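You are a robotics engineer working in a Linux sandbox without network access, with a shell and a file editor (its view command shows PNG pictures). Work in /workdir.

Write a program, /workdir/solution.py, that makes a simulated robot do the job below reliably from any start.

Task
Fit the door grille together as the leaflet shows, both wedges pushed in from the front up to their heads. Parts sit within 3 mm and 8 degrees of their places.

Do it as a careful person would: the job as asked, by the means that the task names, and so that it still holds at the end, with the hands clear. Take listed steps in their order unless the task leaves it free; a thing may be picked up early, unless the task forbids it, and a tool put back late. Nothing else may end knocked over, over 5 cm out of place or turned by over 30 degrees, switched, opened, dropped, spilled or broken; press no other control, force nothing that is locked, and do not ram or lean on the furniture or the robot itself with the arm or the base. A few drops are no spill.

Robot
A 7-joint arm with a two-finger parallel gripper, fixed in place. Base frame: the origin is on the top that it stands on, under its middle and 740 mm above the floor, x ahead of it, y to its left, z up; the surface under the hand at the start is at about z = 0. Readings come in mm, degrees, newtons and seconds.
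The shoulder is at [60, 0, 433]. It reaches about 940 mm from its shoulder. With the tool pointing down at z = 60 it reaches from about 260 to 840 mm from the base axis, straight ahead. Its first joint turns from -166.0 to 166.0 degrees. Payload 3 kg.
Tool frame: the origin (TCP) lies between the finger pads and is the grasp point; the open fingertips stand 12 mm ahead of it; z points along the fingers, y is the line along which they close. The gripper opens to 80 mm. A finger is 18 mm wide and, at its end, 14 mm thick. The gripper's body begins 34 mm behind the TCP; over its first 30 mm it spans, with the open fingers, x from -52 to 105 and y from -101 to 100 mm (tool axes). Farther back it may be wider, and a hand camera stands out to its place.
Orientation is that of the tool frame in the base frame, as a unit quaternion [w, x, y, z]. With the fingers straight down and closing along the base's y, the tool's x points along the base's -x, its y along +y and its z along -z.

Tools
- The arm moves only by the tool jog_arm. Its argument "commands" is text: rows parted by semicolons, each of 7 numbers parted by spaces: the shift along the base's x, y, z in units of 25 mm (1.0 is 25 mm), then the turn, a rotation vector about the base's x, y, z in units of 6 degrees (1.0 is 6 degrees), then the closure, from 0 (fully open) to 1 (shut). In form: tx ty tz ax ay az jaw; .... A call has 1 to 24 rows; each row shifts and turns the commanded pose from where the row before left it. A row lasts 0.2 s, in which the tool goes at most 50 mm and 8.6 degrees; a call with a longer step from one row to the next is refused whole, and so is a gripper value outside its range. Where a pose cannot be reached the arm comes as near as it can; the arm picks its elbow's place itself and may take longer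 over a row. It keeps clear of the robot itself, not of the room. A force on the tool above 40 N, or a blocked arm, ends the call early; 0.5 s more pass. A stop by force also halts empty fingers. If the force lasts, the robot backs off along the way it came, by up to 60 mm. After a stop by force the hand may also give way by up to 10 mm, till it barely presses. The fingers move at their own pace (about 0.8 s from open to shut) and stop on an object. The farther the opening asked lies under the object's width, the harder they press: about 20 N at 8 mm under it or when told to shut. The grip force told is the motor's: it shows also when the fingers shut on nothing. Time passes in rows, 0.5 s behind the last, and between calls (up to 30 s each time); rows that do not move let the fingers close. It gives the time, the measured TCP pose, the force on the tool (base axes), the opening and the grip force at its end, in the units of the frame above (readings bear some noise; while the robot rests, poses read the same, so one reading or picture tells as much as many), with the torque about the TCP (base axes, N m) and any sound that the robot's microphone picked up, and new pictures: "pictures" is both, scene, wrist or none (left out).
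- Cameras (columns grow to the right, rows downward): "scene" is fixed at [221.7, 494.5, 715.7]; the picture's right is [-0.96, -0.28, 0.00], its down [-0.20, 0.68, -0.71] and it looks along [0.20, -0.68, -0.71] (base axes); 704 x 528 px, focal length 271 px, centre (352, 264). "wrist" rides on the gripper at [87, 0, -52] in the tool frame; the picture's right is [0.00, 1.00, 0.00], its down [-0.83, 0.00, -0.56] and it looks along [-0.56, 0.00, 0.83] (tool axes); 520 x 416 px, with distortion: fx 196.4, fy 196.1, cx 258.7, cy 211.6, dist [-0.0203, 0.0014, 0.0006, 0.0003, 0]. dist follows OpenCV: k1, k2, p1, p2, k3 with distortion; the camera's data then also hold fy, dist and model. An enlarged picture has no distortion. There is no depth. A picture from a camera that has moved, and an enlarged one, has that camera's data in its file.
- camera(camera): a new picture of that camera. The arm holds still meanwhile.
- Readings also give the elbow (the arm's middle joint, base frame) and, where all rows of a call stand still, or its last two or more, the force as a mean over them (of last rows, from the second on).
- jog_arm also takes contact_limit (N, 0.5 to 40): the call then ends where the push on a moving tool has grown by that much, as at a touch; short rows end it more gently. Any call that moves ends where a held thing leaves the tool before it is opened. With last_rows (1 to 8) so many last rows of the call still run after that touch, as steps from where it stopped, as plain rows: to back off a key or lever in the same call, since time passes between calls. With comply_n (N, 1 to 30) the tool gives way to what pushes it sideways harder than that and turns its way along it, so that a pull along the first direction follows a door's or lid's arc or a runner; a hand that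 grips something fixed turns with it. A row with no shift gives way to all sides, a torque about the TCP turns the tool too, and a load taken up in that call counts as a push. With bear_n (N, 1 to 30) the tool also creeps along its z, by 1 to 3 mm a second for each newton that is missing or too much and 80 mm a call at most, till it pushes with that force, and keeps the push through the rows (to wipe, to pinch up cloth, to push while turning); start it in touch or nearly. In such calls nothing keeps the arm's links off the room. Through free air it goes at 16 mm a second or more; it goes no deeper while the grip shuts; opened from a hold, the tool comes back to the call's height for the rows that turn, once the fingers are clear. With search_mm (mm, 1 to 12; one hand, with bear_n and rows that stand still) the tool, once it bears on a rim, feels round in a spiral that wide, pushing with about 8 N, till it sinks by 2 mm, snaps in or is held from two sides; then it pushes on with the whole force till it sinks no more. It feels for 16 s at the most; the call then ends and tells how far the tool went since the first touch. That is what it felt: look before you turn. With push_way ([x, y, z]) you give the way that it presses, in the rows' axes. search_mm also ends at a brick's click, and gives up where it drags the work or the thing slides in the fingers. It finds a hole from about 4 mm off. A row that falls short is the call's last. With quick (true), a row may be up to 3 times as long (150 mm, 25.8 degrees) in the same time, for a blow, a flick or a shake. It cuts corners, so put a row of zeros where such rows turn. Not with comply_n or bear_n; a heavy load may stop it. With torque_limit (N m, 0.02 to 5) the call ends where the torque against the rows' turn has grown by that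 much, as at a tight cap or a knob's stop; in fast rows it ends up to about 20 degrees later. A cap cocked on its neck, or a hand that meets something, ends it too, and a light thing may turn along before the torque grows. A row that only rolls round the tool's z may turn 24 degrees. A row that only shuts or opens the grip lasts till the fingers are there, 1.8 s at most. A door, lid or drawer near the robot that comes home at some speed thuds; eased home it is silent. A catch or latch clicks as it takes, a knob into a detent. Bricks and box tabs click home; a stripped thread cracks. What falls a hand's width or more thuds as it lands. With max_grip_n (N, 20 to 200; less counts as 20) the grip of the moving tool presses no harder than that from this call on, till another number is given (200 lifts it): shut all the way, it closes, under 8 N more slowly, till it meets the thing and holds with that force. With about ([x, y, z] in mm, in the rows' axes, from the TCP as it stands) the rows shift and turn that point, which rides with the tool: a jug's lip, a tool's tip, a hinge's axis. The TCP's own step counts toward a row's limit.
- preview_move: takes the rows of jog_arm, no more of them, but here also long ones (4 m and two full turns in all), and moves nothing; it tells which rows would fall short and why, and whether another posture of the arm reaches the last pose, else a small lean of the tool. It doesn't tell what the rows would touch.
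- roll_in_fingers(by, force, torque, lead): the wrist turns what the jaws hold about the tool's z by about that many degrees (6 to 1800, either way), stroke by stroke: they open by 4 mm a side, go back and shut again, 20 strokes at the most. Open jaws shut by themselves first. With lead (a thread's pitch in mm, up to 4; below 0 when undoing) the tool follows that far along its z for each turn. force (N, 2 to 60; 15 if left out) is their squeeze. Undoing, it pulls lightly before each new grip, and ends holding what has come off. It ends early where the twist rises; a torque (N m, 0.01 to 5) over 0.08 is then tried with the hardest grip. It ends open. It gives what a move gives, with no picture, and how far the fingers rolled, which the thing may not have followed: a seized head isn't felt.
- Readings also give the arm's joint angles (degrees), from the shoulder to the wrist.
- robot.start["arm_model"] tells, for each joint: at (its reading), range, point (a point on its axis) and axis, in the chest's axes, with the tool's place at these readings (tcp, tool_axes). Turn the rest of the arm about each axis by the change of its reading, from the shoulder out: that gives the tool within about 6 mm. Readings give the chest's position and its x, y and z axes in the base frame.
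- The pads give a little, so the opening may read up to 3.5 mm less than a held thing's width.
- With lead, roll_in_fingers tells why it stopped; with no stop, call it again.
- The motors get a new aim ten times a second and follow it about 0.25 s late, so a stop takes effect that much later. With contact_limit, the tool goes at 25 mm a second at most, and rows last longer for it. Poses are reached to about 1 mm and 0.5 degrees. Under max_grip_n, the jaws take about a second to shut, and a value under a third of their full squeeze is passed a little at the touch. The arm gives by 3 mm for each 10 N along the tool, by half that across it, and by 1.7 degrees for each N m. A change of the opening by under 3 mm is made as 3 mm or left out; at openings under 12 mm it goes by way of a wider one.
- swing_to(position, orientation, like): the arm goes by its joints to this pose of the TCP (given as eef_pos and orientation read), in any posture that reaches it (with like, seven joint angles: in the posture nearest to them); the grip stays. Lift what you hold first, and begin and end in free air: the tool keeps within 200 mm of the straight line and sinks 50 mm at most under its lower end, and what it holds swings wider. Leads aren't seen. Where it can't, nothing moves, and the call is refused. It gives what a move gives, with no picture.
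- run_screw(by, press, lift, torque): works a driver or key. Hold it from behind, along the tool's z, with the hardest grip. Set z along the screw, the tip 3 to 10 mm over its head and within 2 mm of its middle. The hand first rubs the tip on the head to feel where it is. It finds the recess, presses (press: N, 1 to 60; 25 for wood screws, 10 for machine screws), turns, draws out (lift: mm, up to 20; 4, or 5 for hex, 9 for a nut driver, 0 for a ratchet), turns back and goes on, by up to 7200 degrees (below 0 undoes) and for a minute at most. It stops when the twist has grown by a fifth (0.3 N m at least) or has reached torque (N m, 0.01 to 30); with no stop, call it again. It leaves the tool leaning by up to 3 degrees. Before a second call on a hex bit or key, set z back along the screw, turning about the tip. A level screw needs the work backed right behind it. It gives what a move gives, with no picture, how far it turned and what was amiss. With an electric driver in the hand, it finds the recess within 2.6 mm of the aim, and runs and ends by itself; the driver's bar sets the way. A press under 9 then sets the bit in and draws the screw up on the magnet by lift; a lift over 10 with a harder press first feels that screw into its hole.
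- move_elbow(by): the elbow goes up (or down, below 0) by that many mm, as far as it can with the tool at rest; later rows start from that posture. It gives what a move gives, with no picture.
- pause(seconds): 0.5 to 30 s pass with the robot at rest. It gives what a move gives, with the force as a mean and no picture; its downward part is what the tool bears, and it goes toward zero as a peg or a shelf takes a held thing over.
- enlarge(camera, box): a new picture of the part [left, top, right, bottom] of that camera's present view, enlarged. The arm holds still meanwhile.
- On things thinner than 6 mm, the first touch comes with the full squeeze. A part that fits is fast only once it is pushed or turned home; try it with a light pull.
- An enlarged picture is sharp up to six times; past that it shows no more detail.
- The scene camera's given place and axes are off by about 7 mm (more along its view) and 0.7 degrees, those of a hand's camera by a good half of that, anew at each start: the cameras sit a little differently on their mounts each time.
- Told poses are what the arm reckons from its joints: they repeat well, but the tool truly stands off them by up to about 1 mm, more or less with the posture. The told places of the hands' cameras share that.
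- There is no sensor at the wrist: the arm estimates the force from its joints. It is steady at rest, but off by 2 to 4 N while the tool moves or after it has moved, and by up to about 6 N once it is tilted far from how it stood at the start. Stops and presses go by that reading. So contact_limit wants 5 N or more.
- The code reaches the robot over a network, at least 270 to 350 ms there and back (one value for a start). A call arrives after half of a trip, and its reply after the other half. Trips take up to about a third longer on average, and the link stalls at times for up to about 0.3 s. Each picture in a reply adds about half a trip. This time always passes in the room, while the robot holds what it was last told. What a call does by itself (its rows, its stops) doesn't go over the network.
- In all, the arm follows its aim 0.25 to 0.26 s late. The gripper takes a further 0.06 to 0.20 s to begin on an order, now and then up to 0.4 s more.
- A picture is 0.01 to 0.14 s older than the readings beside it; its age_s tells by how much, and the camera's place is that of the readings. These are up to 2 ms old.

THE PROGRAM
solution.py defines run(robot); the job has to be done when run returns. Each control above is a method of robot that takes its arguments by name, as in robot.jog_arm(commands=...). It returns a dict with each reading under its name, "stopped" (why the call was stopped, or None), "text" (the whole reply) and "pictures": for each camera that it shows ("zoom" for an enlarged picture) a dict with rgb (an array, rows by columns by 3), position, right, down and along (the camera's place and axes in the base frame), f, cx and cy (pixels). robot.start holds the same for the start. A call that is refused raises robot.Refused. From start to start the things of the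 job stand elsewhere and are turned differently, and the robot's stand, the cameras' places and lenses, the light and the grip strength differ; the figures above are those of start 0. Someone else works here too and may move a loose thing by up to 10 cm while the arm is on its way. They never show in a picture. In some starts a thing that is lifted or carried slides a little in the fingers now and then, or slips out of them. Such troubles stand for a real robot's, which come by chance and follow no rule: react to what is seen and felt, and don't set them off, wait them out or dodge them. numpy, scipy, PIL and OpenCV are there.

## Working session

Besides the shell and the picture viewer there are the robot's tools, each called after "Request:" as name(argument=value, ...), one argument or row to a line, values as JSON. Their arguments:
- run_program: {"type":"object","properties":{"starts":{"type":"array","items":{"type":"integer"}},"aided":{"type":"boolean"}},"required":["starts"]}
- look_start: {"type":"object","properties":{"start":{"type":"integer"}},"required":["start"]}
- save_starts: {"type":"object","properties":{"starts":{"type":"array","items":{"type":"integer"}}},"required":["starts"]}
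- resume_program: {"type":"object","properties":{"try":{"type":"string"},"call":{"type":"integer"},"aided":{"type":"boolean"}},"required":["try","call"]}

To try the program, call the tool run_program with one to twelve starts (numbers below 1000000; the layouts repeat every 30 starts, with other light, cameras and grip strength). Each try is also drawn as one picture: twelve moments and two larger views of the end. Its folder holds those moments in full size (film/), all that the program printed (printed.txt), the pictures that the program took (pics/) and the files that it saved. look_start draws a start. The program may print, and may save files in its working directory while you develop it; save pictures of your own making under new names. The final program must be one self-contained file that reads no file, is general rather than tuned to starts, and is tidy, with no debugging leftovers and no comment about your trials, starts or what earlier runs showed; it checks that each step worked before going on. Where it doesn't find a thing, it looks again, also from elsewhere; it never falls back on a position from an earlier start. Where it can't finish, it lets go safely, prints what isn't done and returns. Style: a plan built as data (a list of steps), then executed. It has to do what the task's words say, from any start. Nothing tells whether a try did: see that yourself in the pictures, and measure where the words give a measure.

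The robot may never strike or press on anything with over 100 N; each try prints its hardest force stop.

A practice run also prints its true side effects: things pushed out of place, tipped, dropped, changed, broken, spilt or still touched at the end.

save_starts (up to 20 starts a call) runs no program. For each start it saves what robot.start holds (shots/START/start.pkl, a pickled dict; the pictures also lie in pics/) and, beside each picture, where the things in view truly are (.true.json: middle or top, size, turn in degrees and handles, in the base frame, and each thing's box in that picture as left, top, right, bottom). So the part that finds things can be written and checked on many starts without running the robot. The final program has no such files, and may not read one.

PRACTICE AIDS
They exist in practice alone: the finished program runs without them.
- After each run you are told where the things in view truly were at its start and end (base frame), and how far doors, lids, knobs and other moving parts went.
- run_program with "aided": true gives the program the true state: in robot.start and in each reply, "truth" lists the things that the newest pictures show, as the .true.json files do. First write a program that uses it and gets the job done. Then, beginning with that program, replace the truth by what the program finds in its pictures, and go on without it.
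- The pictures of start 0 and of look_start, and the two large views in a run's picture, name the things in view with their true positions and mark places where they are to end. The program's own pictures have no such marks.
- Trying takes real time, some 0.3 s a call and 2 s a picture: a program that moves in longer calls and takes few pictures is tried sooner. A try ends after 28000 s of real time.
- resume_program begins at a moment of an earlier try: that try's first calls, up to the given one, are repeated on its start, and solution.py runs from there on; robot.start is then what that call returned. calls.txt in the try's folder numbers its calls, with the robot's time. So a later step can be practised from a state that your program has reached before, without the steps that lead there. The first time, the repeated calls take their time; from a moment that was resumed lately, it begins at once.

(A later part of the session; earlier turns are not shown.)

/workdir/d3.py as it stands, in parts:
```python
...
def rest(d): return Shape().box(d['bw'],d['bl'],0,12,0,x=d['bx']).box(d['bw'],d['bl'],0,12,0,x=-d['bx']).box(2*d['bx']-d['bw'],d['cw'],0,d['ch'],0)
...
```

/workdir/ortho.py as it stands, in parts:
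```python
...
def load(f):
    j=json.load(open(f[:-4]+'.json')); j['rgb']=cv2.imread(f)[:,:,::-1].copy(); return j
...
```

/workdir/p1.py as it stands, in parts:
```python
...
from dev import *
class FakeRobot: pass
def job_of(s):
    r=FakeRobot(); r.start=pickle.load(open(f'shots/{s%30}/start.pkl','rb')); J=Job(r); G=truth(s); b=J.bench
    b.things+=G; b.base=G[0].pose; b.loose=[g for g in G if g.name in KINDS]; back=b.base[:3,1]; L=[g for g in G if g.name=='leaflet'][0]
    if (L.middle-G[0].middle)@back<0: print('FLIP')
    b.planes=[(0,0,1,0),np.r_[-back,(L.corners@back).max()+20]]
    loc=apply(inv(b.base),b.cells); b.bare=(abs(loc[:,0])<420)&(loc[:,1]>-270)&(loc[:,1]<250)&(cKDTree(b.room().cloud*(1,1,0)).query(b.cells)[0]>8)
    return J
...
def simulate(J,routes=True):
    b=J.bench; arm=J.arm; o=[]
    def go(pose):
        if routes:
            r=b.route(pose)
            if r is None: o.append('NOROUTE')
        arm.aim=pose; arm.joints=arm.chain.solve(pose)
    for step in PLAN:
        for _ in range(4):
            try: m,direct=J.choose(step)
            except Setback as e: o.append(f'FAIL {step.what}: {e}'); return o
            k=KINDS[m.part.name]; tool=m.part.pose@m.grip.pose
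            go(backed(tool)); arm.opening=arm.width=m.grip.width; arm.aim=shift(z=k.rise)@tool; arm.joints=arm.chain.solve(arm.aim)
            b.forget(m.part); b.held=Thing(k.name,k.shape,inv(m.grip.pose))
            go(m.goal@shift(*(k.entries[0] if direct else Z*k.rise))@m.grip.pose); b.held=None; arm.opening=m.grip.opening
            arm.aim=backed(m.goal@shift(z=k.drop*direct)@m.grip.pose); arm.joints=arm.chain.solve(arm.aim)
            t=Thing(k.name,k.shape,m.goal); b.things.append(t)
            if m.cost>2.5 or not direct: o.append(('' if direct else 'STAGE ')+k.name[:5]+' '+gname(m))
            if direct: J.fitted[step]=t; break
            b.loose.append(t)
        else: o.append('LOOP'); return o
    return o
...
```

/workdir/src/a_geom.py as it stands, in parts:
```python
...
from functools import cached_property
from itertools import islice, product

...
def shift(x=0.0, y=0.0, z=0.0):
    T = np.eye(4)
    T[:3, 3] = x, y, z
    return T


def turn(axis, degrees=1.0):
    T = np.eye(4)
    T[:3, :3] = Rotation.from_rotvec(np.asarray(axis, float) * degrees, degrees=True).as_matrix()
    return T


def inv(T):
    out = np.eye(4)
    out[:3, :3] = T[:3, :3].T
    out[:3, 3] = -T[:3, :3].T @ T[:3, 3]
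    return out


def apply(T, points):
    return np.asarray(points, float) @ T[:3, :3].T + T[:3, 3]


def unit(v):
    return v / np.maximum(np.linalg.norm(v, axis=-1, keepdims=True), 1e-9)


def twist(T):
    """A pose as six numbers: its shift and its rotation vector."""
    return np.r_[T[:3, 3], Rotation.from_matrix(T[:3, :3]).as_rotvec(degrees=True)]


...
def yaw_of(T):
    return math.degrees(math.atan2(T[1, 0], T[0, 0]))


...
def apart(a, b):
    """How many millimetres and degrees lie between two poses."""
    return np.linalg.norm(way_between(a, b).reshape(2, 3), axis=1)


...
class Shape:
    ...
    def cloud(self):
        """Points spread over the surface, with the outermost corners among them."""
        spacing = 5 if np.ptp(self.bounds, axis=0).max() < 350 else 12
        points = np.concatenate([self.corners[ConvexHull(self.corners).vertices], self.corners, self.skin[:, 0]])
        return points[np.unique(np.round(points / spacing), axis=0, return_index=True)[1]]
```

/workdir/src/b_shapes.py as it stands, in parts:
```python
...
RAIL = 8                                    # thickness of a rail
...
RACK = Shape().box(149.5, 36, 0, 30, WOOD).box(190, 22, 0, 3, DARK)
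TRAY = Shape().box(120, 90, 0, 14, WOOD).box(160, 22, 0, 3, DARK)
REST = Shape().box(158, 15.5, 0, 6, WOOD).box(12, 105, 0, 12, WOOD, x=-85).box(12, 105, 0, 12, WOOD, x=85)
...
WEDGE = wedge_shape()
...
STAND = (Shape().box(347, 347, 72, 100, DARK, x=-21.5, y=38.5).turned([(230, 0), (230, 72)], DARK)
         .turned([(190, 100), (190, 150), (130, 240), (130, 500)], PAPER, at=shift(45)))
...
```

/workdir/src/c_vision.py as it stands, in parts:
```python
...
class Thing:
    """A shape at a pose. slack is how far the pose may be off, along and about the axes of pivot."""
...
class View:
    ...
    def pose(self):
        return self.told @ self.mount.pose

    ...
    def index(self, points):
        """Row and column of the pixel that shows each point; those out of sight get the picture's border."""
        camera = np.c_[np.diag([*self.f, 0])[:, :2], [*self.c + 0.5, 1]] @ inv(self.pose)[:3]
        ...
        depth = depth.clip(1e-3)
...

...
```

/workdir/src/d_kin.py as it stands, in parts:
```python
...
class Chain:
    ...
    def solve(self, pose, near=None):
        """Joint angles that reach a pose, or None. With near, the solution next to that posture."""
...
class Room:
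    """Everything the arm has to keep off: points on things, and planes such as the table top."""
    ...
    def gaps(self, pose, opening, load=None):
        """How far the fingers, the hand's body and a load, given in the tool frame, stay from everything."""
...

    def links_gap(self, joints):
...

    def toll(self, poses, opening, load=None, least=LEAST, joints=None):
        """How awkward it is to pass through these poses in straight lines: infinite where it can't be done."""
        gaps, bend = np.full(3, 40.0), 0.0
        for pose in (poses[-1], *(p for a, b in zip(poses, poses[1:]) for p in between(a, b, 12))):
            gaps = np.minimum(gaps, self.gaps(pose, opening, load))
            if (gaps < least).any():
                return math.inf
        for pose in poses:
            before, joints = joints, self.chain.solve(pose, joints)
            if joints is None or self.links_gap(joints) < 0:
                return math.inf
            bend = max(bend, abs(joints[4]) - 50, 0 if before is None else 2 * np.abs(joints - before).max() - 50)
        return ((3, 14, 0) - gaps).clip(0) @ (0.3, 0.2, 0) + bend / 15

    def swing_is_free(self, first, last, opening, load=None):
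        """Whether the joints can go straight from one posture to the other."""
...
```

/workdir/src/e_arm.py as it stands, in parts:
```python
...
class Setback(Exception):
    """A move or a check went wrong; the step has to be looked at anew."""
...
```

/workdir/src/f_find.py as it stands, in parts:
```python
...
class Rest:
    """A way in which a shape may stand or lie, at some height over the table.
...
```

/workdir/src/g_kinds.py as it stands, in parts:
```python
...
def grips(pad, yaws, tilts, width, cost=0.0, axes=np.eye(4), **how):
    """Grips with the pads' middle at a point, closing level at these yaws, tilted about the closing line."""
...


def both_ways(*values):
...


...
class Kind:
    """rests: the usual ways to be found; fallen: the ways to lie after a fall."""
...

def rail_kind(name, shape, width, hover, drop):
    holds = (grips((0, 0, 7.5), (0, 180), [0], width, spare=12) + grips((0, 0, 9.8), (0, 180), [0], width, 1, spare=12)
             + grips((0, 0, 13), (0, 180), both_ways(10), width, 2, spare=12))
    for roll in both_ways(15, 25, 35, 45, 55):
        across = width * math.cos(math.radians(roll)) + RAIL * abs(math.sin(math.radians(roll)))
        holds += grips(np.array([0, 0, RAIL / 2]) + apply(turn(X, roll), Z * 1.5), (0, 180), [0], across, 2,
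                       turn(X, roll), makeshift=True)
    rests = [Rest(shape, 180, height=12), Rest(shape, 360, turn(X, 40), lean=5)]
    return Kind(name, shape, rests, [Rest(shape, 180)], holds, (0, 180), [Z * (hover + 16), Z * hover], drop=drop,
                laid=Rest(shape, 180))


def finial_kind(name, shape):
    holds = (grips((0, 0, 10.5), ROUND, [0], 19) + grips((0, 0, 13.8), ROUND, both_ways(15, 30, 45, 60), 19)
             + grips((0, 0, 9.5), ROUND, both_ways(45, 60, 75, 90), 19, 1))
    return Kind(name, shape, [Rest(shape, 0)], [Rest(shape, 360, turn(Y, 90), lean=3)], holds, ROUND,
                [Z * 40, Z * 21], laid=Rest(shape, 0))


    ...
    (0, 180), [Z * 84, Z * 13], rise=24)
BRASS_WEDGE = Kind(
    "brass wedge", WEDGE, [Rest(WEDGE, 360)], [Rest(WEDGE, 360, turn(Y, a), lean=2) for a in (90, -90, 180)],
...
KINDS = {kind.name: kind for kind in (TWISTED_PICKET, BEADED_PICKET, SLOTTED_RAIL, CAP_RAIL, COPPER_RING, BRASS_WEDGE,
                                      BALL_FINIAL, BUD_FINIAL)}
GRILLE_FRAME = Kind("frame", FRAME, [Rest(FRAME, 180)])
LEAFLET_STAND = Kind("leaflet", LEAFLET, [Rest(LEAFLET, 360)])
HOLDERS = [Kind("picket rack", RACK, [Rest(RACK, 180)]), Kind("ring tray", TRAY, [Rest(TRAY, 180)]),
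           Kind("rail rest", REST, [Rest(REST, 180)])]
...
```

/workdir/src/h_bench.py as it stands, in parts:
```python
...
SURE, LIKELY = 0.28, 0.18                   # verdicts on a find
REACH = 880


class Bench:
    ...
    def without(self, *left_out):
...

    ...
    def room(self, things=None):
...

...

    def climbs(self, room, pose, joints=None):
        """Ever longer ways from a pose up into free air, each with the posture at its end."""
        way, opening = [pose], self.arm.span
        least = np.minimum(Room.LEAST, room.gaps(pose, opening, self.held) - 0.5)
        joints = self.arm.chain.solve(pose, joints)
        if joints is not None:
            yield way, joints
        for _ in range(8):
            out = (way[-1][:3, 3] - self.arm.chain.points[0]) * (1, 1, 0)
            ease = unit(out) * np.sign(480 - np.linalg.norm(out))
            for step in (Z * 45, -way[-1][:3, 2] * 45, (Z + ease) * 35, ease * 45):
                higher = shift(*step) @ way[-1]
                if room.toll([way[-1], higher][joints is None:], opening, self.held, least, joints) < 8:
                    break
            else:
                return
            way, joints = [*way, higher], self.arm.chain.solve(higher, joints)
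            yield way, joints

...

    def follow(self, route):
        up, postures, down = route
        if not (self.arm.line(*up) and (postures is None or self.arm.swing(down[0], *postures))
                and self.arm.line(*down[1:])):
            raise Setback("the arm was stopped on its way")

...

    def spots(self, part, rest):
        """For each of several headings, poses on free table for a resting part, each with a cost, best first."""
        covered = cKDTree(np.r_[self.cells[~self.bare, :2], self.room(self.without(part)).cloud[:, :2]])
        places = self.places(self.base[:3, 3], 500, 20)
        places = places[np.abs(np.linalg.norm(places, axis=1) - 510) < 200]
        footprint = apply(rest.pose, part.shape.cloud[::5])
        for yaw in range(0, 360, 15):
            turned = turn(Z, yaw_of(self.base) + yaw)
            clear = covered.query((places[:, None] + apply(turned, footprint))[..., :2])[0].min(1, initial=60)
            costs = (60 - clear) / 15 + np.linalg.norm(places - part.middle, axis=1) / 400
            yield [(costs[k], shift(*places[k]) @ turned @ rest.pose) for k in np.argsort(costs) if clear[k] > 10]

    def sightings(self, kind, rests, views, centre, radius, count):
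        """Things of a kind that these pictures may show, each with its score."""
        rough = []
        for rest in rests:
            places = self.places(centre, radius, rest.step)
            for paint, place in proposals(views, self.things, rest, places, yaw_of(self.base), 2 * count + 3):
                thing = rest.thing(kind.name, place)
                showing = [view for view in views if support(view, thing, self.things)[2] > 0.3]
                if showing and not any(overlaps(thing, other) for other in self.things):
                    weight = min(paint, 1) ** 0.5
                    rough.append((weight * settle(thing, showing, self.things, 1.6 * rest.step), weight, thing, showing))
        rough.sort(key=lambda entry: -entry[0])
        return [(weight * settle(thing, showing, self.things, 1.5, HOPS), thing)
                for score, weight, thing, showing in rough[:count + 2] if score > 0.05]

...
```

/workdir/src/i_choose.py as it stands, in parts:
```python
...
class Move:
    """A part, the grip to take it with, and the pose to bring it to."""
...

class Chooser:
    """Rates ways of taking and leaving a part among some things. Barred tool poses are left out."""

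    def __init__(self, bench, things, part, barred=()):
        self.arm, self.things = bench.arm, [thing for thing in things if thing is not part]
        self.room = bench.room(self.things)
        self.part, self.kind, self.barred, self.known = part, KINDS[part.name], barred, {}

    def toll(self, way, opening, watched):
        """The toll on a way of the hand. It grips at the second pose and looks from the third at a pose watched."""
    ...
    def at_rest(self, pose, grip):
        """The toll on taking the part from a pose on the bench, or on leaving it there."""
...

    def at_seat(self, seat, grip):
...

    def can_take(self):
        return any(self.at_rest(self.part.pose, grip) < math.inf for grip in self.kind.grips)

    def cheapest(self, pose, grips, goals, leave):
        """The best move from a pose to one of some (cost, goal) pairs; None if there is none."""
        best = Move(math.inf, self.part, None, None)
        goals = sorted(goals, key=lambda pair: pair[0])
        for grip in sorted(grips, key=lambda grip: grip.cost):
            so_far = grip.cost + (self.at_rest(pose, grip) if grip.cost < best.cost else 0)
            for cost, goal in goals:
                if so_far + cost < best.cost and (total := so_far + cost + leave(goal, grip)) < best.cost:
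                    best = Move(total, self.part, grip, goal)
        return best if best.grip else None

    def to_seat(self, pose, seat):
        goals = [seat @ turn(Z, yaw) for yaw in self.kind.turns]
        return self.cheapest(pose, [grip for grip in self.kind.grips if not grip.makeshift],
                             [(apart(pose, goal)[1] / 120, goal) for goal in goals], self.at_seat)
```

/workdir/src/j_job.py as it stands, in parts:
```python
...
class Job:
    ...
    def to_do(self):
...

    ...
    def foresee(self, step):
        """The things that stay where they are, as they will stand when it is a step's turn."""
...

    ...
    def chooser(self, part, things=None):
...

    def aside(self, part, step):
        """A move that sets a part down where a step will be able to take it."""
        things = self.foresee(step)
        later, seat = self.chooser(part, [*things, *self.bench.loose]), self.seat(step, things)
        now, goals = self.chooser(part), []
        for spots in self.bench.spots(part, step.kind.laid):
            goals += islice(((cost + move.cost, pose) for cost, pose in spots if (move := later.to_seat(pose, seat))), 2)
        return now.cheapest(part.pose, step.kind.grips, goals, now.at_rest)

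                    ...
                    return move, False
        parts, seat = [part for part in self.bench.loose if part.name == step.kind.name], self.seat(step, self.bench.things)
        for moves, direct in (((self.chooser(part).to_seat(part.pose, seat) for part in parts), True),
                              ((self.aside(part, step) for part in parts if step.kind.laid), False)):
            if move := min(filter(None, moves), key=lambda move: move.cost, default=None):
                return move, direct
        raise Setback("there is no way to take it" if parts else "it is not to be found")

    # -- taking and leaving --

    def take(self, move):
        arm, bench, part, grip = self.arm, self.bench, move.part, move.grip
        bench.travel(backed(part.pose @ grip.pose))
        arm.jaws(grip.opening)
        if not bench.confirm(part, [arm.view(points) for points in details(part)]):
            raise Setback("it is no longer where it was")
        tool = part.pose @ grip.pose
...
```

View /workdir/pics/t.png

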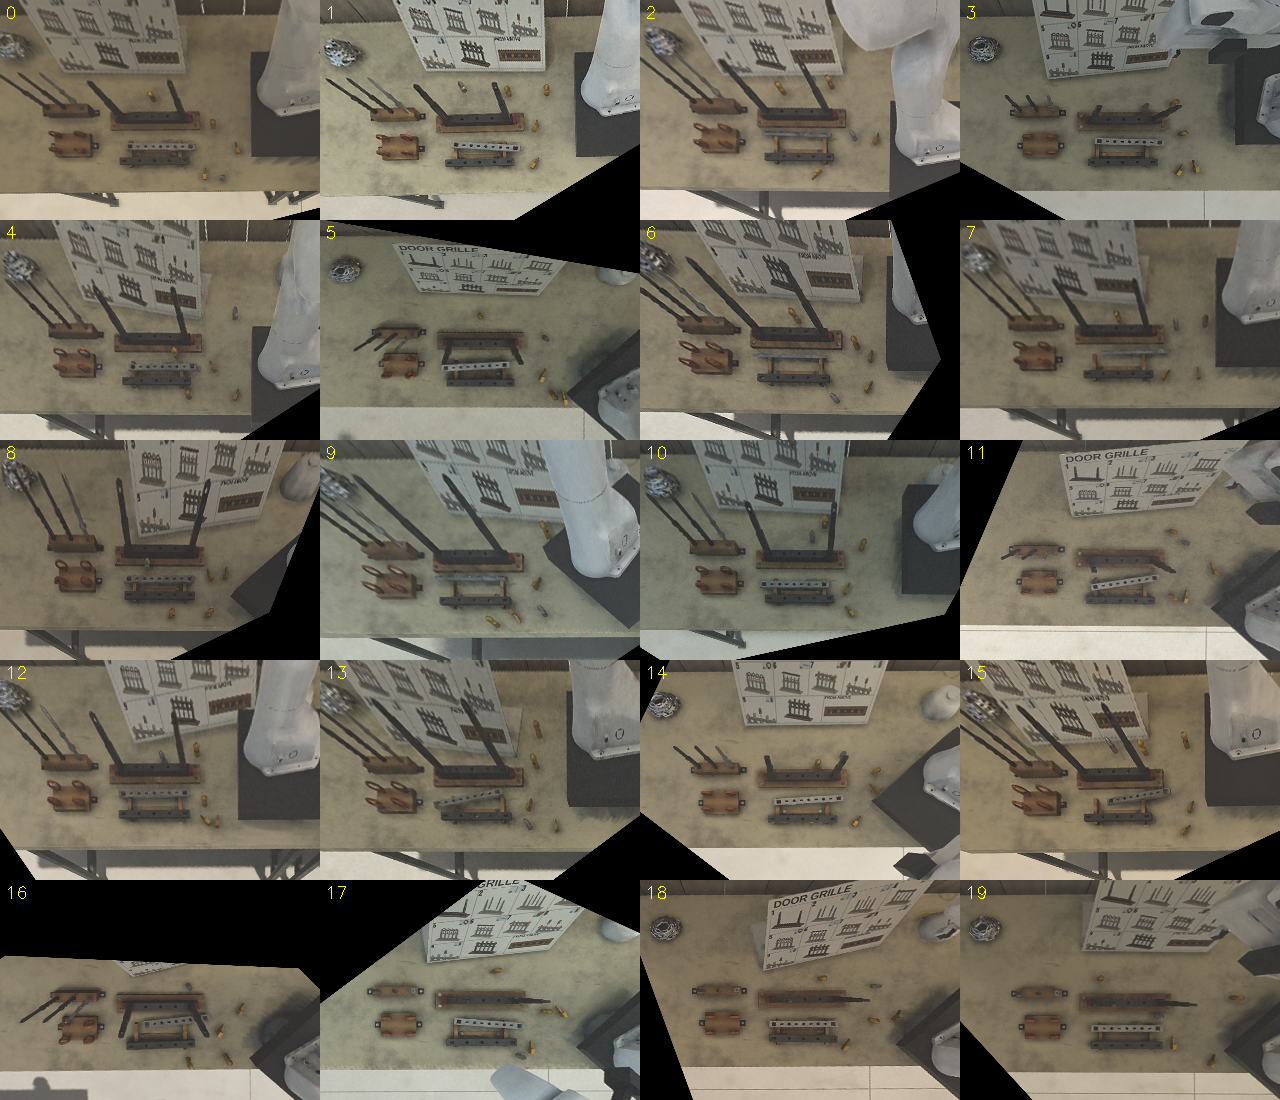

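```bash
cd /workdir; export OMP_NUM_THREADS=1 OPENBLAS_NUM_THREADS=1
python - <<'E'
def sub(p,a,b,new):
    s=open(p).read(); i=s.index(a); j=s.index(b,i) if b else len(s); open(p,'w').write(s[:i]+new+s[j:])
sub('src/g_kinds.py','def rail_kind','def finial_kind','''def breadth(length, width, degrees):
    """How wide a rectangle is when it is turned from lying along the pads."""
    return length * abs(math.sin(math.radians(degrees))) + width * abs(math.cos(math.radians(degrees)))


def rail_kind(name, shape, width, hover, drop):
    holds = (grips((0, 0, 7.5), (0, 180), [0], width, spare=12) + grips((0, 0, 9.8), (0, 180), [0], width, 1, spare=12)
             + grips((0, 0, 13), (0, 180), both_ways(10), width, 2, spare=12))
    for roll, x, (y, spare) in product(both_ways(*range(12, 60, 6)), (0, 45, -45), ((0, 12), (2.5, 9), (-2.5, 9))):
        holds += grips(np.array([x, 0, RAIL / 2]) + apply(turn(X, roll), (0, y, 0.5)), (0, 180), [0],
                       breadth(RAIL, width, roll), 3 + abs(x) / 15 + abs(y), turn(X, roll), spare=spare, makeshift=True)
    rests = [Rest(shape, 180, height=12), Rest(shape, 360, turn(X, 40), lean=5)]
    return Kind(name, shape, rests, [Rest(shape, 180)], holds, (0, 180), [Z * (hover + 16), Z * hover], drop=drop,
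                laid=Rest(shape, 180))


def wedge_kind():
    holds = []
    for yaw, cost in ((90, 0), (270, 3)):
        holds += (grips((0, -17.5, 10.5), [yaw], [0], 12, cost)
                  + grips((0, -19.5, 14), [yaw], both_ways(15, 30, 45, 60), 12, cost))
        for skew in both_ways(15, 30):
            holds += grips((0, -15, 14), [yaw + skew], [0, *both_ways(30, 45, 60)], breadth(20, 12, skew),
                           2 + abs(skew) / 10, spare=12, makeshift=True)
        for skew in (0, *both_ways(10)):
            holds += grips((0, 0, 13.6), [yaw + 90 + skew], [0, *both_ways(45, 60)], 50, 4 + abs(skew) / 4,
                           spare=12, makeshift=True)
    return Kind("brass wedge", WEDGE, [Rest(WEDGE, 360)],
                [Rest(WEDGE, 360, turn(Y, a), lean=2) for a in (90, -90, 180)], holds, (0,),
                [np.array([0, -42, 22]), np.array([0, -36, 1.5])], push=20, laid=Rest(WEDGE, 360))


''')
sub('src/g_kinds.py','BRASS_WEDGE = Kind(','KINDS = ','BRASS_WEDGE = wedge_kind()\n')
sub('src/h_bench.py','    def spots(','    def sightings','''    def spots(self, part, rest):
        """Poses on free table for a resting part, well apart from each other and each with a cost, best first."""
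        covered = cKDTree(np.r_[self.cells[~self.bare, :2], self.room(self.without(part)).cloud[:, :2]])
        places = self.places(self.base[:3, 3], 500, 20)
        places = places[np.abs(np.linalg.norm(places, axis=1) - 520) < 200]
        footprint, spots = apply(rest.pose, part.shape.cloud[::5]), []
        for yaw in range(0, 360, 15):
            turned = turn(Z, yaw_of(self.base) + yaw)
            clear = covered.query((places[:, None] + apply(turned, footprint))[..., :2])[0].min(1, initial=60)
            costs = np.where(clear > 10, (60 - clear) / 15 + np.linalg.norm(places - part.middle, axis=1) / 400, np.inf)
            while costs.min() < np.inf:
                place = places[costs.argmin()]
                spots.append((costs.min(), shift(*place) @ turned @ rest.pose))
                costs[np.linalg.norm(places - place, axis=1) < 65] = np.inf
        return sorted(spots, key=lambda spot: spot[0])

''')
sub('src/i_choose.py','    def can_take',None,'''    def can_take(self):
        return any(self.at_rest(self.part.pose, grip) < math.inf for grip in self.kind.grips)

    def to_seat(self, pose, seat):
        """The best move from a pose to a seat; None if there is none."""
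        best = Move(math.inf, self.part, None, None)
        goals = sorted((apart(pose, seat @ turn(Z, yaw))[1] / 120, yaw) for yaw in self.kind.turns)
        for grip in sorted(self.kind.grips, key=lambda grip: grip.cost):
            if grip.cost < best.cost and not grip.makeshift:
                taken = grip.cost + self.at_rest(pose, grip)
                for cost, yaw in goals:
                    goal = seat @ turn(Z, yaw)
                    if taken + cost < best.cost and (total := taken + cost + self.at_seat(goal, grip)) < best.cost:
                        best = Move(total, self.part, grip, goal)
        return best if best.grip else None

    def to_spot(self, spots, onward):
        """A good move to one of some (cost, pose) spots, where onward tells what it costs to go on from a pose."""
        takes = [Move(grip.cost + self.at_rest(self.part.pose, grip), self.part, grip, None) for grip in self.kind.grips]
        moves = []
        for take in sorted(takes, key=lambda take: take.cost)[:3]:
            if take.cost < math.inf:
                options = (replace(take, cost=take.cost + cost + toll + onward(goal), goal=goal) for cost, goal in spots
                           if (toll := self.at_rest(goal, take.grip)) < math.inf)
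                moves += islice((move for move in options if move.cost < math.inf), 8)
        return cheapest(moves)
''')
sub('src/i_choose.py','class Chooser','class Chooser','''def cheapest(moves):
    return min(filter(None, moves), key=lambda move: move.cost, default=None)


''')
sub('src/j_job.py','    def aside(','    # -- taking','''    def last_step(self, part):
        return [step for step in self.to_do() if step.kind.name == part.name][-1]

    def aside(self, part):
        """A move that sets a part down where it can be taken when its turn comes; None if there is none."""
        step = self.last_step(part)
        if step.kind.laid is None:
            return None
        things = self.foresee(step)
        later, seat = self.chooser(part, [*things, *self.bench.loose]), self.seat(step, things)
        return self.chooser(part).to_spot(self.bench.spots(part, step.kind.laid),
                                          lambda pose: move.cost if (move := later.to_seat(pose, seat)) else math.inf)

    def make_room(self, part):
        """A move that sets aside a neighbour which keeps the hand off a part; None if there is none."""
        near = [other for other in self.bench.loose if other is not part and KINDS[other.name].laid
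                and np.linalg.norm(other.cloud - part.middle, axis=1).min() < 160]
        near.sort(key=lambda other: np.linalg.norm(other.middle - part.middle))
        for group in (*([other] for other in near), near):
            if self.chooser(part, self.bench.without(*group)).can_take():
                if move := next(filter(None, map(self.aside, group)), None):
                    return move
        return None

    def choose(self, step):
        """The next move for a step, and whether it leads to the seat."""
        for part in self.bench.loose:
            later = self.last_step(part)
            if later.kind is not step.kind and not self.chooser(part, self.foresee(later)).can_take():
                if move := self.aside(part) or self.make_room(part):
                    return move, False
        parts, seat = [part for part in self.bench.loose if part.name == step.kind.name], self.seat(step, self.bench.things)
        if move := cheapest(self.chooser(part).to_seat(part.pose, seat) for part in parts):
            return move, True
        if move := cheapest(map(self.aside, parts)) or cheapest(map(self.make_room, parts)):
            return move, False
        raise Setback("there is no way to take it" if parts else "it is not to be found")

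''')
E
sed -i "s/if r is None: o.append('NOROUTE')/if r is None: o.append('NOROUTE '+step.what[:9]+('+' if b.held else '-')); NR.append((arm.aim,arm.joints,pose,arm.span,b.held and (b.held.name,b.held.pose),[(t.name,t.pose) for t in b.things],b.planes))/; s/^class FakeRobot: pass/class FakeRobot: pass\nNR=[]/" p1.py
cat >> p1.py <<'E'
        if NR: pickle.dump(NR,open(f'nr{s}.pkl','wb')); NR.clear()
E
rm -f nr*.pkl; (timeout 560 python p1.py 0 2 4 6 8 10 12 14 16 18 > a.txt 2>&1 &) ; timeout 560 python p1.py 1 3 5 7 9 11 13 15 17 19 > b.txt 2>&1; sleep 5; cat a.txt b.txt
```

```text
0 40s STAGE slott c7.0/t0; slott c2.8/t10; coppe c10.2/t6; coppe c8.8/t0; coppe c8.8/t0; coppe c10.2/t6; brass c5.1/t15; STAGE ball  c7.2/t30; STAGE brass c17.4/t45M; brass c3.8/t15; ball  c2.8/t15
2 34s STAGE cap r c5.7/t0; STAGE brass c2.3/t0; NOROUTE left twis-; STAGE bud f c2.7/t15; STAGE brass c14.7/t45M; LOOP
4 36s STAGE slott c7.1/t0; slott c2.8/t10; coppe c10.2/t6; coppe c8.8/t0; coppe c9.4/t6; coppe c10.7/t6; STAGE brass c13.5/t45M; NOROUTE right wed+; STAGE brass c13.7/t30M; NOROUTE right bal-; NOROUTE right bal+; ball  c3.4/t15
6 32s STAGE cap r c5.8/t0; STAGE ball  c1.7/t15; STAGE cap r c6.1/t0; STAGE cap r c6.1/t0; LOOP
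8 35s STAGE bud f c4.7/t15; STAGE slott c5.1/t0; slott c2.8/t10; coppe c10.2/t6; coppe c8.8/t0; coppe c8.8/t0; coppe c10.2/t6; NOROUTE left wedg-; NOROUTE right wed-; STAGE brass c15.0/t30M; bud f c3.2/t15
10 33s STAGE slott c6.9/t0; slott c2.8/t10; coppe c10.2/t6; coppe c8.8/t0; coppe c8.8/t0; coppe c10.2/t6; brass c3.9/t15; ball  c6.4/t30; bud f c4.3/t15
12 60s NOROUTE left twis+; STAGE ball  c2.5/t15; STAGE bud f c4.6/t30; STAGE slott c7.1/t0; slott c2.8/t10; STAGE bud f c1.2/t0; STAGE bud f c1.2/t0; STAGE bud f c1.2/t0; STAGE bud f c1.2/t0; LOOP
14 49s STAGE bud f c4.6/t0; STAGE ball  c5.9/t30; STAGE slott c6.9/t0; slott c2.8/t10; coppe c10.2/t6; coppe c8.8/t0; coppe c8.8/t0; coppe c10.2/t6; brass c4.9/t30; FAIL right wedge: there is no way to take it
16 54s STAGE cap r c4.8/t0; STAGE bud f c5.8/t45; STAGE ball  c3.7/t0; FAIL slotted rail: there is no way to take it
18 33s STAGE ball  c1.8/t15; STAGE slott c6.9/t0; slott c2.8/t10; coppe c10.5/t6; coppe c9.4/t6; coppe c8.8/t0; coppe c10.2/t6; brass c4.0/t15; FAIL right wedge: there is no way to take it
1 34s NOROUTE left twis-; STAGE slott c7.0/t0; slott c2.8/t10; coppe c10.2/t6; coppe c8.8/t0; coppe c8.8/t0; coppe c10.2/t6; brass c7.0/t45; ball  c2.7/t30
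3 44s STAGE ball  c1.7/t0; STAGE bud f c8.0/t30; STAGE slott c7.0/t0; slott c2.8/t10; coppe c10.2/t6; coppe c8.8/t0; coppe c9.5/t6; coppe c10.5/t6; brass c3.8/t15; brass c4.0/t15; NOROUTE right bal+
5 40s STAGE slott c5.3/t0; slott c3.0/t10; coppe c10.7/t6; coppe c9.4/t6; coppe c8.8/t0; coppe c10.2/t6; STAGE brass c11.3/t30M; FAIL right wedge: there is no way to take it
7 38s STAGE ball  c2.3/t15; STAGE cap r c5.7/t0; STAGE brass c6.1/t0; STAGE cap r c6.1/t0; LOOP
9 25s STAGE cap r c5.8/t0; STAGE cap r c6.0/t0; STAGE cap r c6.0/t0; STAGE cap r c6.0/t0; LOOP
11 32s STAGE slott c6.9/t0; slott c2.8/t10; coppe c10.2/t6; coppe c8.8/t0; coppe c9.4/t6; coppe c10.5/t6; STAGE brass c9.2/t45M; STAGE ball  c1.8/t15; STAGE brass c11.8/t45M
13 28s STAGE slott c7.4/t0; slott c2.8/t10; coppe c10.2/t6; coppe c8.8/t0; coppe c8.8/t0; coppe c10.2/t6; brass c3.8/t15; brass c5.8/t15; ball  c5.3/t30
15 31s STAGE slott c10.2/t10; slott c2.8/t10; coppe c10.2/t6; coppe c8.8/t0; coppe c8.8/t0; coppe c10.2/t6; STAGE brass c12.2/t30M; brass c3.9/t15
17 36s STAGE slott c5.5/t0; slott c3.1/t10; coppe c10.5/t6; coppe c9.4/t6; coppe c8.8/t0; coppe c10.2/t6; STAGE ball  c1.3/t15; STAGE brass c5.8/t45; NOROUTE left wedg-; STAGE bud f c1.8/t0; brass c4.3/t15
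19 103s STAGE slott c6.0/t0; slott c3.4/t0; coppe c10.7/t6; coppe c9.4/t6; coppe c8.8/t0; coppe c10.2/t6; brass c9.4/t45; FAIL bud finial: there is no way to take it
```

```bash
cd /workdir; export OMP_NUM_THREADS=1 OPENBLAS_NUM_THREADS=1
cat > ed.py <<'E'
def sub(p,a,b,new):
    p='/workdir/src/'+p; s=open(p).read(); assert s.count(a)>=1,a; i=s.index(a); j=s.index(b,i) if b else len(s); open(p,'w').write(s[:i]+new+s[j:])
def rep(p,a,new):
    p='/workdir/src/'+p; s=open(p).read(); assert s.count(a)==1,(s.count(a),a); open(p,'w').write(s.replace(a,new))
E
python - <<'E'
from ed import *
rep('h_bench.py','"""Poses on free table for a resting part, well apart from each other and each with a cost, best first."""','"""Places on free table for a resting part, well apart from each other and each with a cost, best first."""')
rep('h_bench.py','shift(*place) @ turned @ rest.pose))','shift(*place) @ turned))')
sub('i_choose.py','    def to_spot',None,'''    def to_spot(self, spots, onward):
        """A good move to one of some (cost, place) spots, where onward tells what it costs to go on from a pose.

        A part that only leans is set down leaning, to settle by itself."""
        attitude = turn(Z, -yaw_of(self.part.pose)) @ turn(twist(self.part.pose)[3:])
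        rest = Rest(self.kind.shape, 0, attitude) if attitude[2, 2] > 0.5 else self.kind.laid
        takes = [Move(grip.cost + self.at_rest(self.part.pose, grip), self.part, grip, None) for grip in self.kind.grips]
        moves = []
        for take in sorted(takes, key=lambda take: take.cost)[:3]:
            if take.cost < math.inf:
                options = (replace(take, cost=take.cost + cost + toll + onward(place @ self.kind.laid.pose),
                                   goal=place @ rest.pose)
                           for cost, place in spots if (toll := self.at_rest(place @ rest.pose, take.grip)) < math.inf)
                moves += islice((move for move in options if move.cost < math.inf), 8)
        return cheapest(moves)
''')
rep('j_job.py','''        near = [other for other in self.bench.loose if other is not part''','''        if self.chooser(part).can_take():
            return None
        near = [other for other in self.bench.loose if other is not part''')
E
sed -i "s/if m.cost>2.5 or not direct/if m.cost>7+5*(k is COPPER_RING) or not direct/" p1.py
cat > d27.py <<'E'
from p1 import *
SHAPES={k.name:k.shape for k in (*KINDS.values(),GRILLE_FRAME,LEAFLET_STAND,*HOLDERS)}; SHAPES.update(stand=STAND,rack=RACK,tray=TRAY,rest=REST)
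for f in sorted(glob.glob('nr*.pkl')):
    s=int(f[2:-4]); J=job_of(s); b=J.bench; arm=J.arm
    for aim,q,goal,span,held,things,planes in pickle.load(open(f,'rb')):
        b.things=[Thing(n,SHAPES[n],p) for n,p in things]; b.held=held and Thing(held[0],SHAPES[held[0]],held[1]); arm.aim,arm.joints,arm.opening,arm.width=aim,q,span,span
        room=b.room(); up=list(b.climbs(room,aim,q)); dn=list(b.climbs(room,goal)); wary=b.room([*b.things,b.body])
        print(s,bool(held),'from',aim[:3,3].round(),'to',goal[:3,3].round(),'toll %.1f'%room.toll([goal],span,b.held),room.gaps(goal,span,b.held),'up',len(up),'down',len(dn))
        for nm,c in (('up',up),('dn',dn)):
            if c: print('    ',nm,c[-1][0][-1][:3,3].round(),c[-1][1].round(),[ (int(wary.gaps(w[-1],span,b.held).min()),int(wary.links_gap(j))) for w,j in c])
E
python d27.py
```

```text
1 False from [ 414. -252.  368.] to [447. 146.  85.] toll 0.0 [40.   30.47 40.  ] up 9 down 9
     up [ 414. -252.  728.] [-35. -15.   0.  91.  -0. 104. -35.] [(-14, 34), (-14, 34), (-14, 34), (-14, 34), (-14, 34), (-14, 34), (-14, 34), (-14, 34), (-14, 34)]
     dn [447. 146. 445.] [  21.  -24.    0.  141.   -0.   63. -154.] [(30, 60), (30, 86), (40, 103), (40, 82), (40, 66), (40, 56), (40, 56), (40, 64), (40, 77)]
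12 True from [276. -83.  37.] to [ 619. -186.   37.] toll 0.0 [23.26 26.38 20.  ] up 1 down 9
     up [276. -83.  37.] [-50.  39.   9. 167. -18. -16.  64.] [(13, 26)]
     dn [ 619. -186.  397.] [-22.   6.   1. 118.  18.  51. 103.] [(20, 12), (34, 20), (33, 33), (40, 47), (40, 68), (40, 99), (40, 104), (40, 104), (40, 104)]
17 False from [ -95. -340.   59.] to [ -65. -310.   74.] toll 0.0 [40. 40. 40.] up 9 down 9
     up [ -95. -340.  419.] [-121.   -1.   -0.  122.   10.  103.   13.] [(37, 1), (40, 1), (40, 1), (40, 1), (40, 1), (40, 1), (40, 1), (40, 1), (40, 1)]
     dn [ -65. -310.  434.] [-112.  -39.    0.  155.   -0.   65.   23.] [(40, 88), (40, 84), (40, 49), (40, 10), (40, -9), (40, -10), (40, -9), (40, 8), (40, 32)]
2 False from [650.  62.  74.] to [291. -92.  75.] toll 0.0 [24.8 17.9 40. ] up 9 down 2
     up [650.  62. 434.] [  6.   8.  -0. 108.  -0.  64.  96.] [(40, 128), (40, 168), (40, 194), (40, 187), (40, 173), (40, 162), (40, 155), (40, 152), (40, 152)]
     dn [291. -92. 120.] [-24.  11.   7. 169.  51.  14.   3.] [(17, 14), (18, 32)]
3 True from [  97. -269.   37.] to [  46. -420.  227.] toll 0.0 [29.32 40.   24.2 ] up 6 down 9
     up [ 106. -338.  242.] [  32.   64.  -91.  160.   67.   56. -128.] [(19, 44), (29, 47), (18, 50), (28, 72), (40, 111), (40, 131)]
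     dn [  46. -420.  587.] [-87. -27.   2. 125. -14.  80. -99.] [(24, 71), (40, 53), (40, 45), (40, 47), (40, 53), (40, 66), (40, 83), (40, 104), (40, 127)]
4 True from [272. -47.  38.] to [ 129. -332.   37.] toll 0.0 [22.14 40.   20.  ] up 9 down 9
     up [344. -32. 372.] [  6. -41.   4. 166. -29.  66. -61.] [(16, 30), (21, 10), (32, -7), (40, 11), (40, 24), (40, 0), (40, -26), (40, -42), (40, -26)]
     dn [ 129. -332.  397.] [-86. -19.  -1. 142.  16.  83.  27.] [(20, 36), (40, 36), (40, 36), (40, 36), (40, 36), (40, 36), (40, 36), (40, 36), (40, 36)]
4 False from [ 520. -155.  244.] to [406. -86.  75.] toll 0.0 [27.81 15.91 40.  ] up 9 down 2
     up [ 520. -155.  604.] [-19. -13.   0. 108.  -0.  85. -19.] [(24, 105), (40, 105), (40, 102), (40, 104), (40, 110), (40, 119), (40, 129), (40, 139), (40, 149)]
     dn [406. -86. 120.] [ 37.  25. -37. 161.  13.   0.  84.] [(15, 33), (7, 47)]
4 True from [ 405. -101.   37.] to [ 420. -154.  227.] toll 0.0 [29.32 40.   24.2 ] up 3 down 9
     up [407. -78. 124.] [ 40.  25. -39. 161.  11.   1.  86.] [(4, 19), (10, 30), (14, 55)]
     dn [ 420. -154.  587.] [-20. -36.   2. 132. -12.  75.  59.] [(24, 58), (40, 31), (40, 21), (40, 17), (40, 23), (40, 39), (40, 60), (40, 83), (40, 108)]
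8 False from [442. 223. 233.] to [268. 153.  76.] toll 3.5 [40.    7.41 40.  ] up 9 down 2
     up [442. 223. 593.] [  30.  -21.   -0.  117.    0.   84. -195.] [(40, 93), (40, 83), (40, 75), (40, 75), (40, 82), (40, 93), (40, 108), (40, 124), (40, 142)]
     dn [268. 153. 121.] [ 36.  12.   6. 167.  64.  14.   7.] [(7, 7), (7, 33)]
8 False from [513. 296. 246.] to [256. 107.  69.] toll 1.8 [40.   4.9 40. ] up 9 down 1
     up [513. 296. 606.] [28. -1. -0. 94. 14. 92. 72.] [(37, 121), (40, 141), (40, 135), (40, 133), (40, 134), (40, 138), (40, 144), (40, 151), (40, 159)]
     dn [256. 107.  69.] [ 10.  26.  13. 162.  43.  21.  -2.] [(4, 17)]
```

```bash
cd /workdir; export OMP_NUM_THREADS=1 OPENBLAS_NUM_THREADS=1
python - <<'E'
from ed import *
sub('h_bench.py','    def climbs(','    def follow','''    def steps_from(self, pose):
        """Poses a short step away: first the usual ways up, then ways round an obstacle."""
        out = unit((pose[:3, 3] - self.arm.chain.points[0]) * (1, 1, 0))
        side, here = np.cross(Z, out), shift(*pose[:3, 3])
        yield from (shift(*45 * unit(way)) @ pose for way in (Z, -pose[:3, 2], Z + out, Z - out))
        yield from (shift(*30 * way) @ pose for way in both_ways(out, side))
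        for axis in both_ways(out, side, Z):
            yield shift(z=25) @ here @ turn(axis, 10) @ inv(here) @ pose

    def climbs(self, room, wary, pose, joints=None):
        """Ways from a pose out into free air, each with the posture at its end."""
        arm = self.arm
        least = np.minimum(Room.LEAST, room.gaps(pose, arm.span, self.held) - 0.5)
        ways, seen = [(0.0, [pose], arm.chain.solve(pose, joints))], set()
        for _ in range(CLIMBS):
            if not ways:
                return
            _, way, joints = ways.pop()
            if joints is not None and wary.swing_is_free(joints, joints, arm.span, self.held):
                yield way, joints
            for step in self.steps_from(way[-1]):
                key = tuple(np.round(twist(inv(pose) @ step) / (20, 20, 20, 8, 8, 8)))
                toll = math.inf if key in seen else room.toll([way[-1], step][joints is None:], arm.span, self.held,
                                                              least, joints)
                if toll < 10:
                    seen.add(key)
                    after = arm.chain.solve(step, joints)
                    tight = (30 - np.r_[wary.gaps(step, arm.span, self.held), wary.links_gap(after)]).clip(0).sum()
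                    ways.append((toll / 4 + tight / 25 + abs(450 - step[2, 3]) / 40 + len(way) / 3
                                 + max(after[3] - 145, 0) / 15, [*way, step], after))
            ways.sort(key=lambda entry: -entry[0])

    def route(self, goal):
        """A way up, the postures to swing between and a way down to a goal; None if there is none."""
        arm, room = self.arm, self.room()
        if room.toll([goal], arm.span, self.held) == math.inf:
            return None
        if ((apart(arm.aim, goal) < (120, 20)).all()
                and room.toll([arm.aim, goal], arm.span, self.held, np.full(3, 8), arm.joints) < 3):
            return [goal], None, []
        wary, ups, downs = self.room([*self.things, self.body]), [], []
        for up, down in zip_longest(self.climbs(room, wary, arm.aim, arm.joints), self.climbs(room, wary, goal)):
            ups, downs = ups + [up] * bool(up), downs + [down] * bool(down)
            ends = [pair for pair in product(ups, downs) if pair[0] is up or pair[1] is down]
            for (rise, first), (sink, last) in sorted(ends, key=lambda pair: len(pair[0][0]) + len(pair[1][0])):
                if wary.swing_is_free(first, last, arm.span, self.held):
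                    return rise[1:], (first, last), sink[::-1]
        return None

''')
rep('h_bench.py','REACH = 880\n','REACH = 880\nCLIMBS = 30                                 # how many steps the search for a way into free air may try\n')
rep('a_geom.py','import islice, product','import islice, product, zip_longest')
rep('d_kin.py','''            bend = max(bend, abs(joints[4]) - 50, 0 if''','''            bend = max(bend, abs(joints[4]) - 50, 2 * abs(joints[2]) - 50,
                       0 if''')
E
rm -f nr*.pkl; (timeout 570 python p1.py 0 2 4 6 8 10 12 14 16 18 > a.txt 2>&1 &) ; timeout 570 python p1.py 1 3 5 7 9 11 13 15 17 19 > b.txt 2>&1; sleep 5; cat a.txt b.txt
```

```text
0 57s STAGE slott c7.0/t0; STAGE ball  c7.2/t30; STAGE brass c17.4/t45M
2 49s STAGE slott c12.1/t36M; STAGE bud f c2.3/t15; STAGE brass c14.8/t45M; STAGE slott c8.3/t36M; STAGE slott c8.3/t36M; STAGE slott c8.3/t36M; STAGE slott c8.3/t36M; LOOP
4 51s STAGE slott c7.1/t0; STAGE brass c13.5/t45M; STAGE brass c13.7/t30M
6 39s STAGE slott c8.7/t42M; STAGE slott c7.9/t42M; STAGE slott c7.9/t42M; STAGE slott c7.9/t42M; STAGE slott c7.9/t42M; LOOP
8 48s STAGE bud f c4.7/t15; STAGE slott c5.1/t0; STAGE brass c15.0/t30M
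10 42s STAGE slott c6.9/t0
12 41s STAGE ball  c2.5/t15; STAGE bud f c4.6/t30; STAGE slott c7.1/t0; FAIL copper ring 1: there is no way to take it
14 62s STAGE bud f c4.6/t0; STAGE ball  c5.9/t30; STAGE slott c6.9/t0; FAIL right wedge: there is no way to take it
16 30s STAGE slott c9.1/t36M; STAGE slott c8.0/t36M; STAGE slott c8.0/t36M; STAGE slott c8.0/t36M; STAGE slott c8.0/t36M; LOOP
18 42s STAGE ball  c1.8/t15; STAGE slott c6.9/t0; FAIL right wedge: there is no way to take it
1 49s STAGE slott c7.0/t0
3 65s STAGE ball  c1.7/t0; STAGE bud f c8.0/t30; STAGE slott c7.0/t0
5 50s STAGE slott c5.3/t0; STAGE brass c11.3/t30M; FAIL right wedge: there is no way to take it
7 62s STAGE ball  c2.3/t15; STAGE slott c10.6/t42M; STAGE slott c8.5/t42M; STAGE slott c8.5/t42M; STAGE slott c8.5/t42M; STAGE slott c8.5/t42M; LOOP
9 23s FAIL slotted rail: there is no way to take it
11 44s STAGE slott c6.9/t0; STAGE brass c9.2/t45M; STAGE ball  c1.8/t15; STAGE brass c11.8/t45M
13 35s STAGE slott c7.4/t0
15 41s STAGE slott c10.2/t10; STAGE brass c12.2/t30M
17 54s STAGE slott c5.5/t0; STAGE ball  c1.3/t15; STAGE brass c5.8/t45; STAGE bud f c1.8/t0
19 131s STAGE slott c6.0/t0; brass c9.4/t45; FAIL bud finial: there is no way to take it
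```

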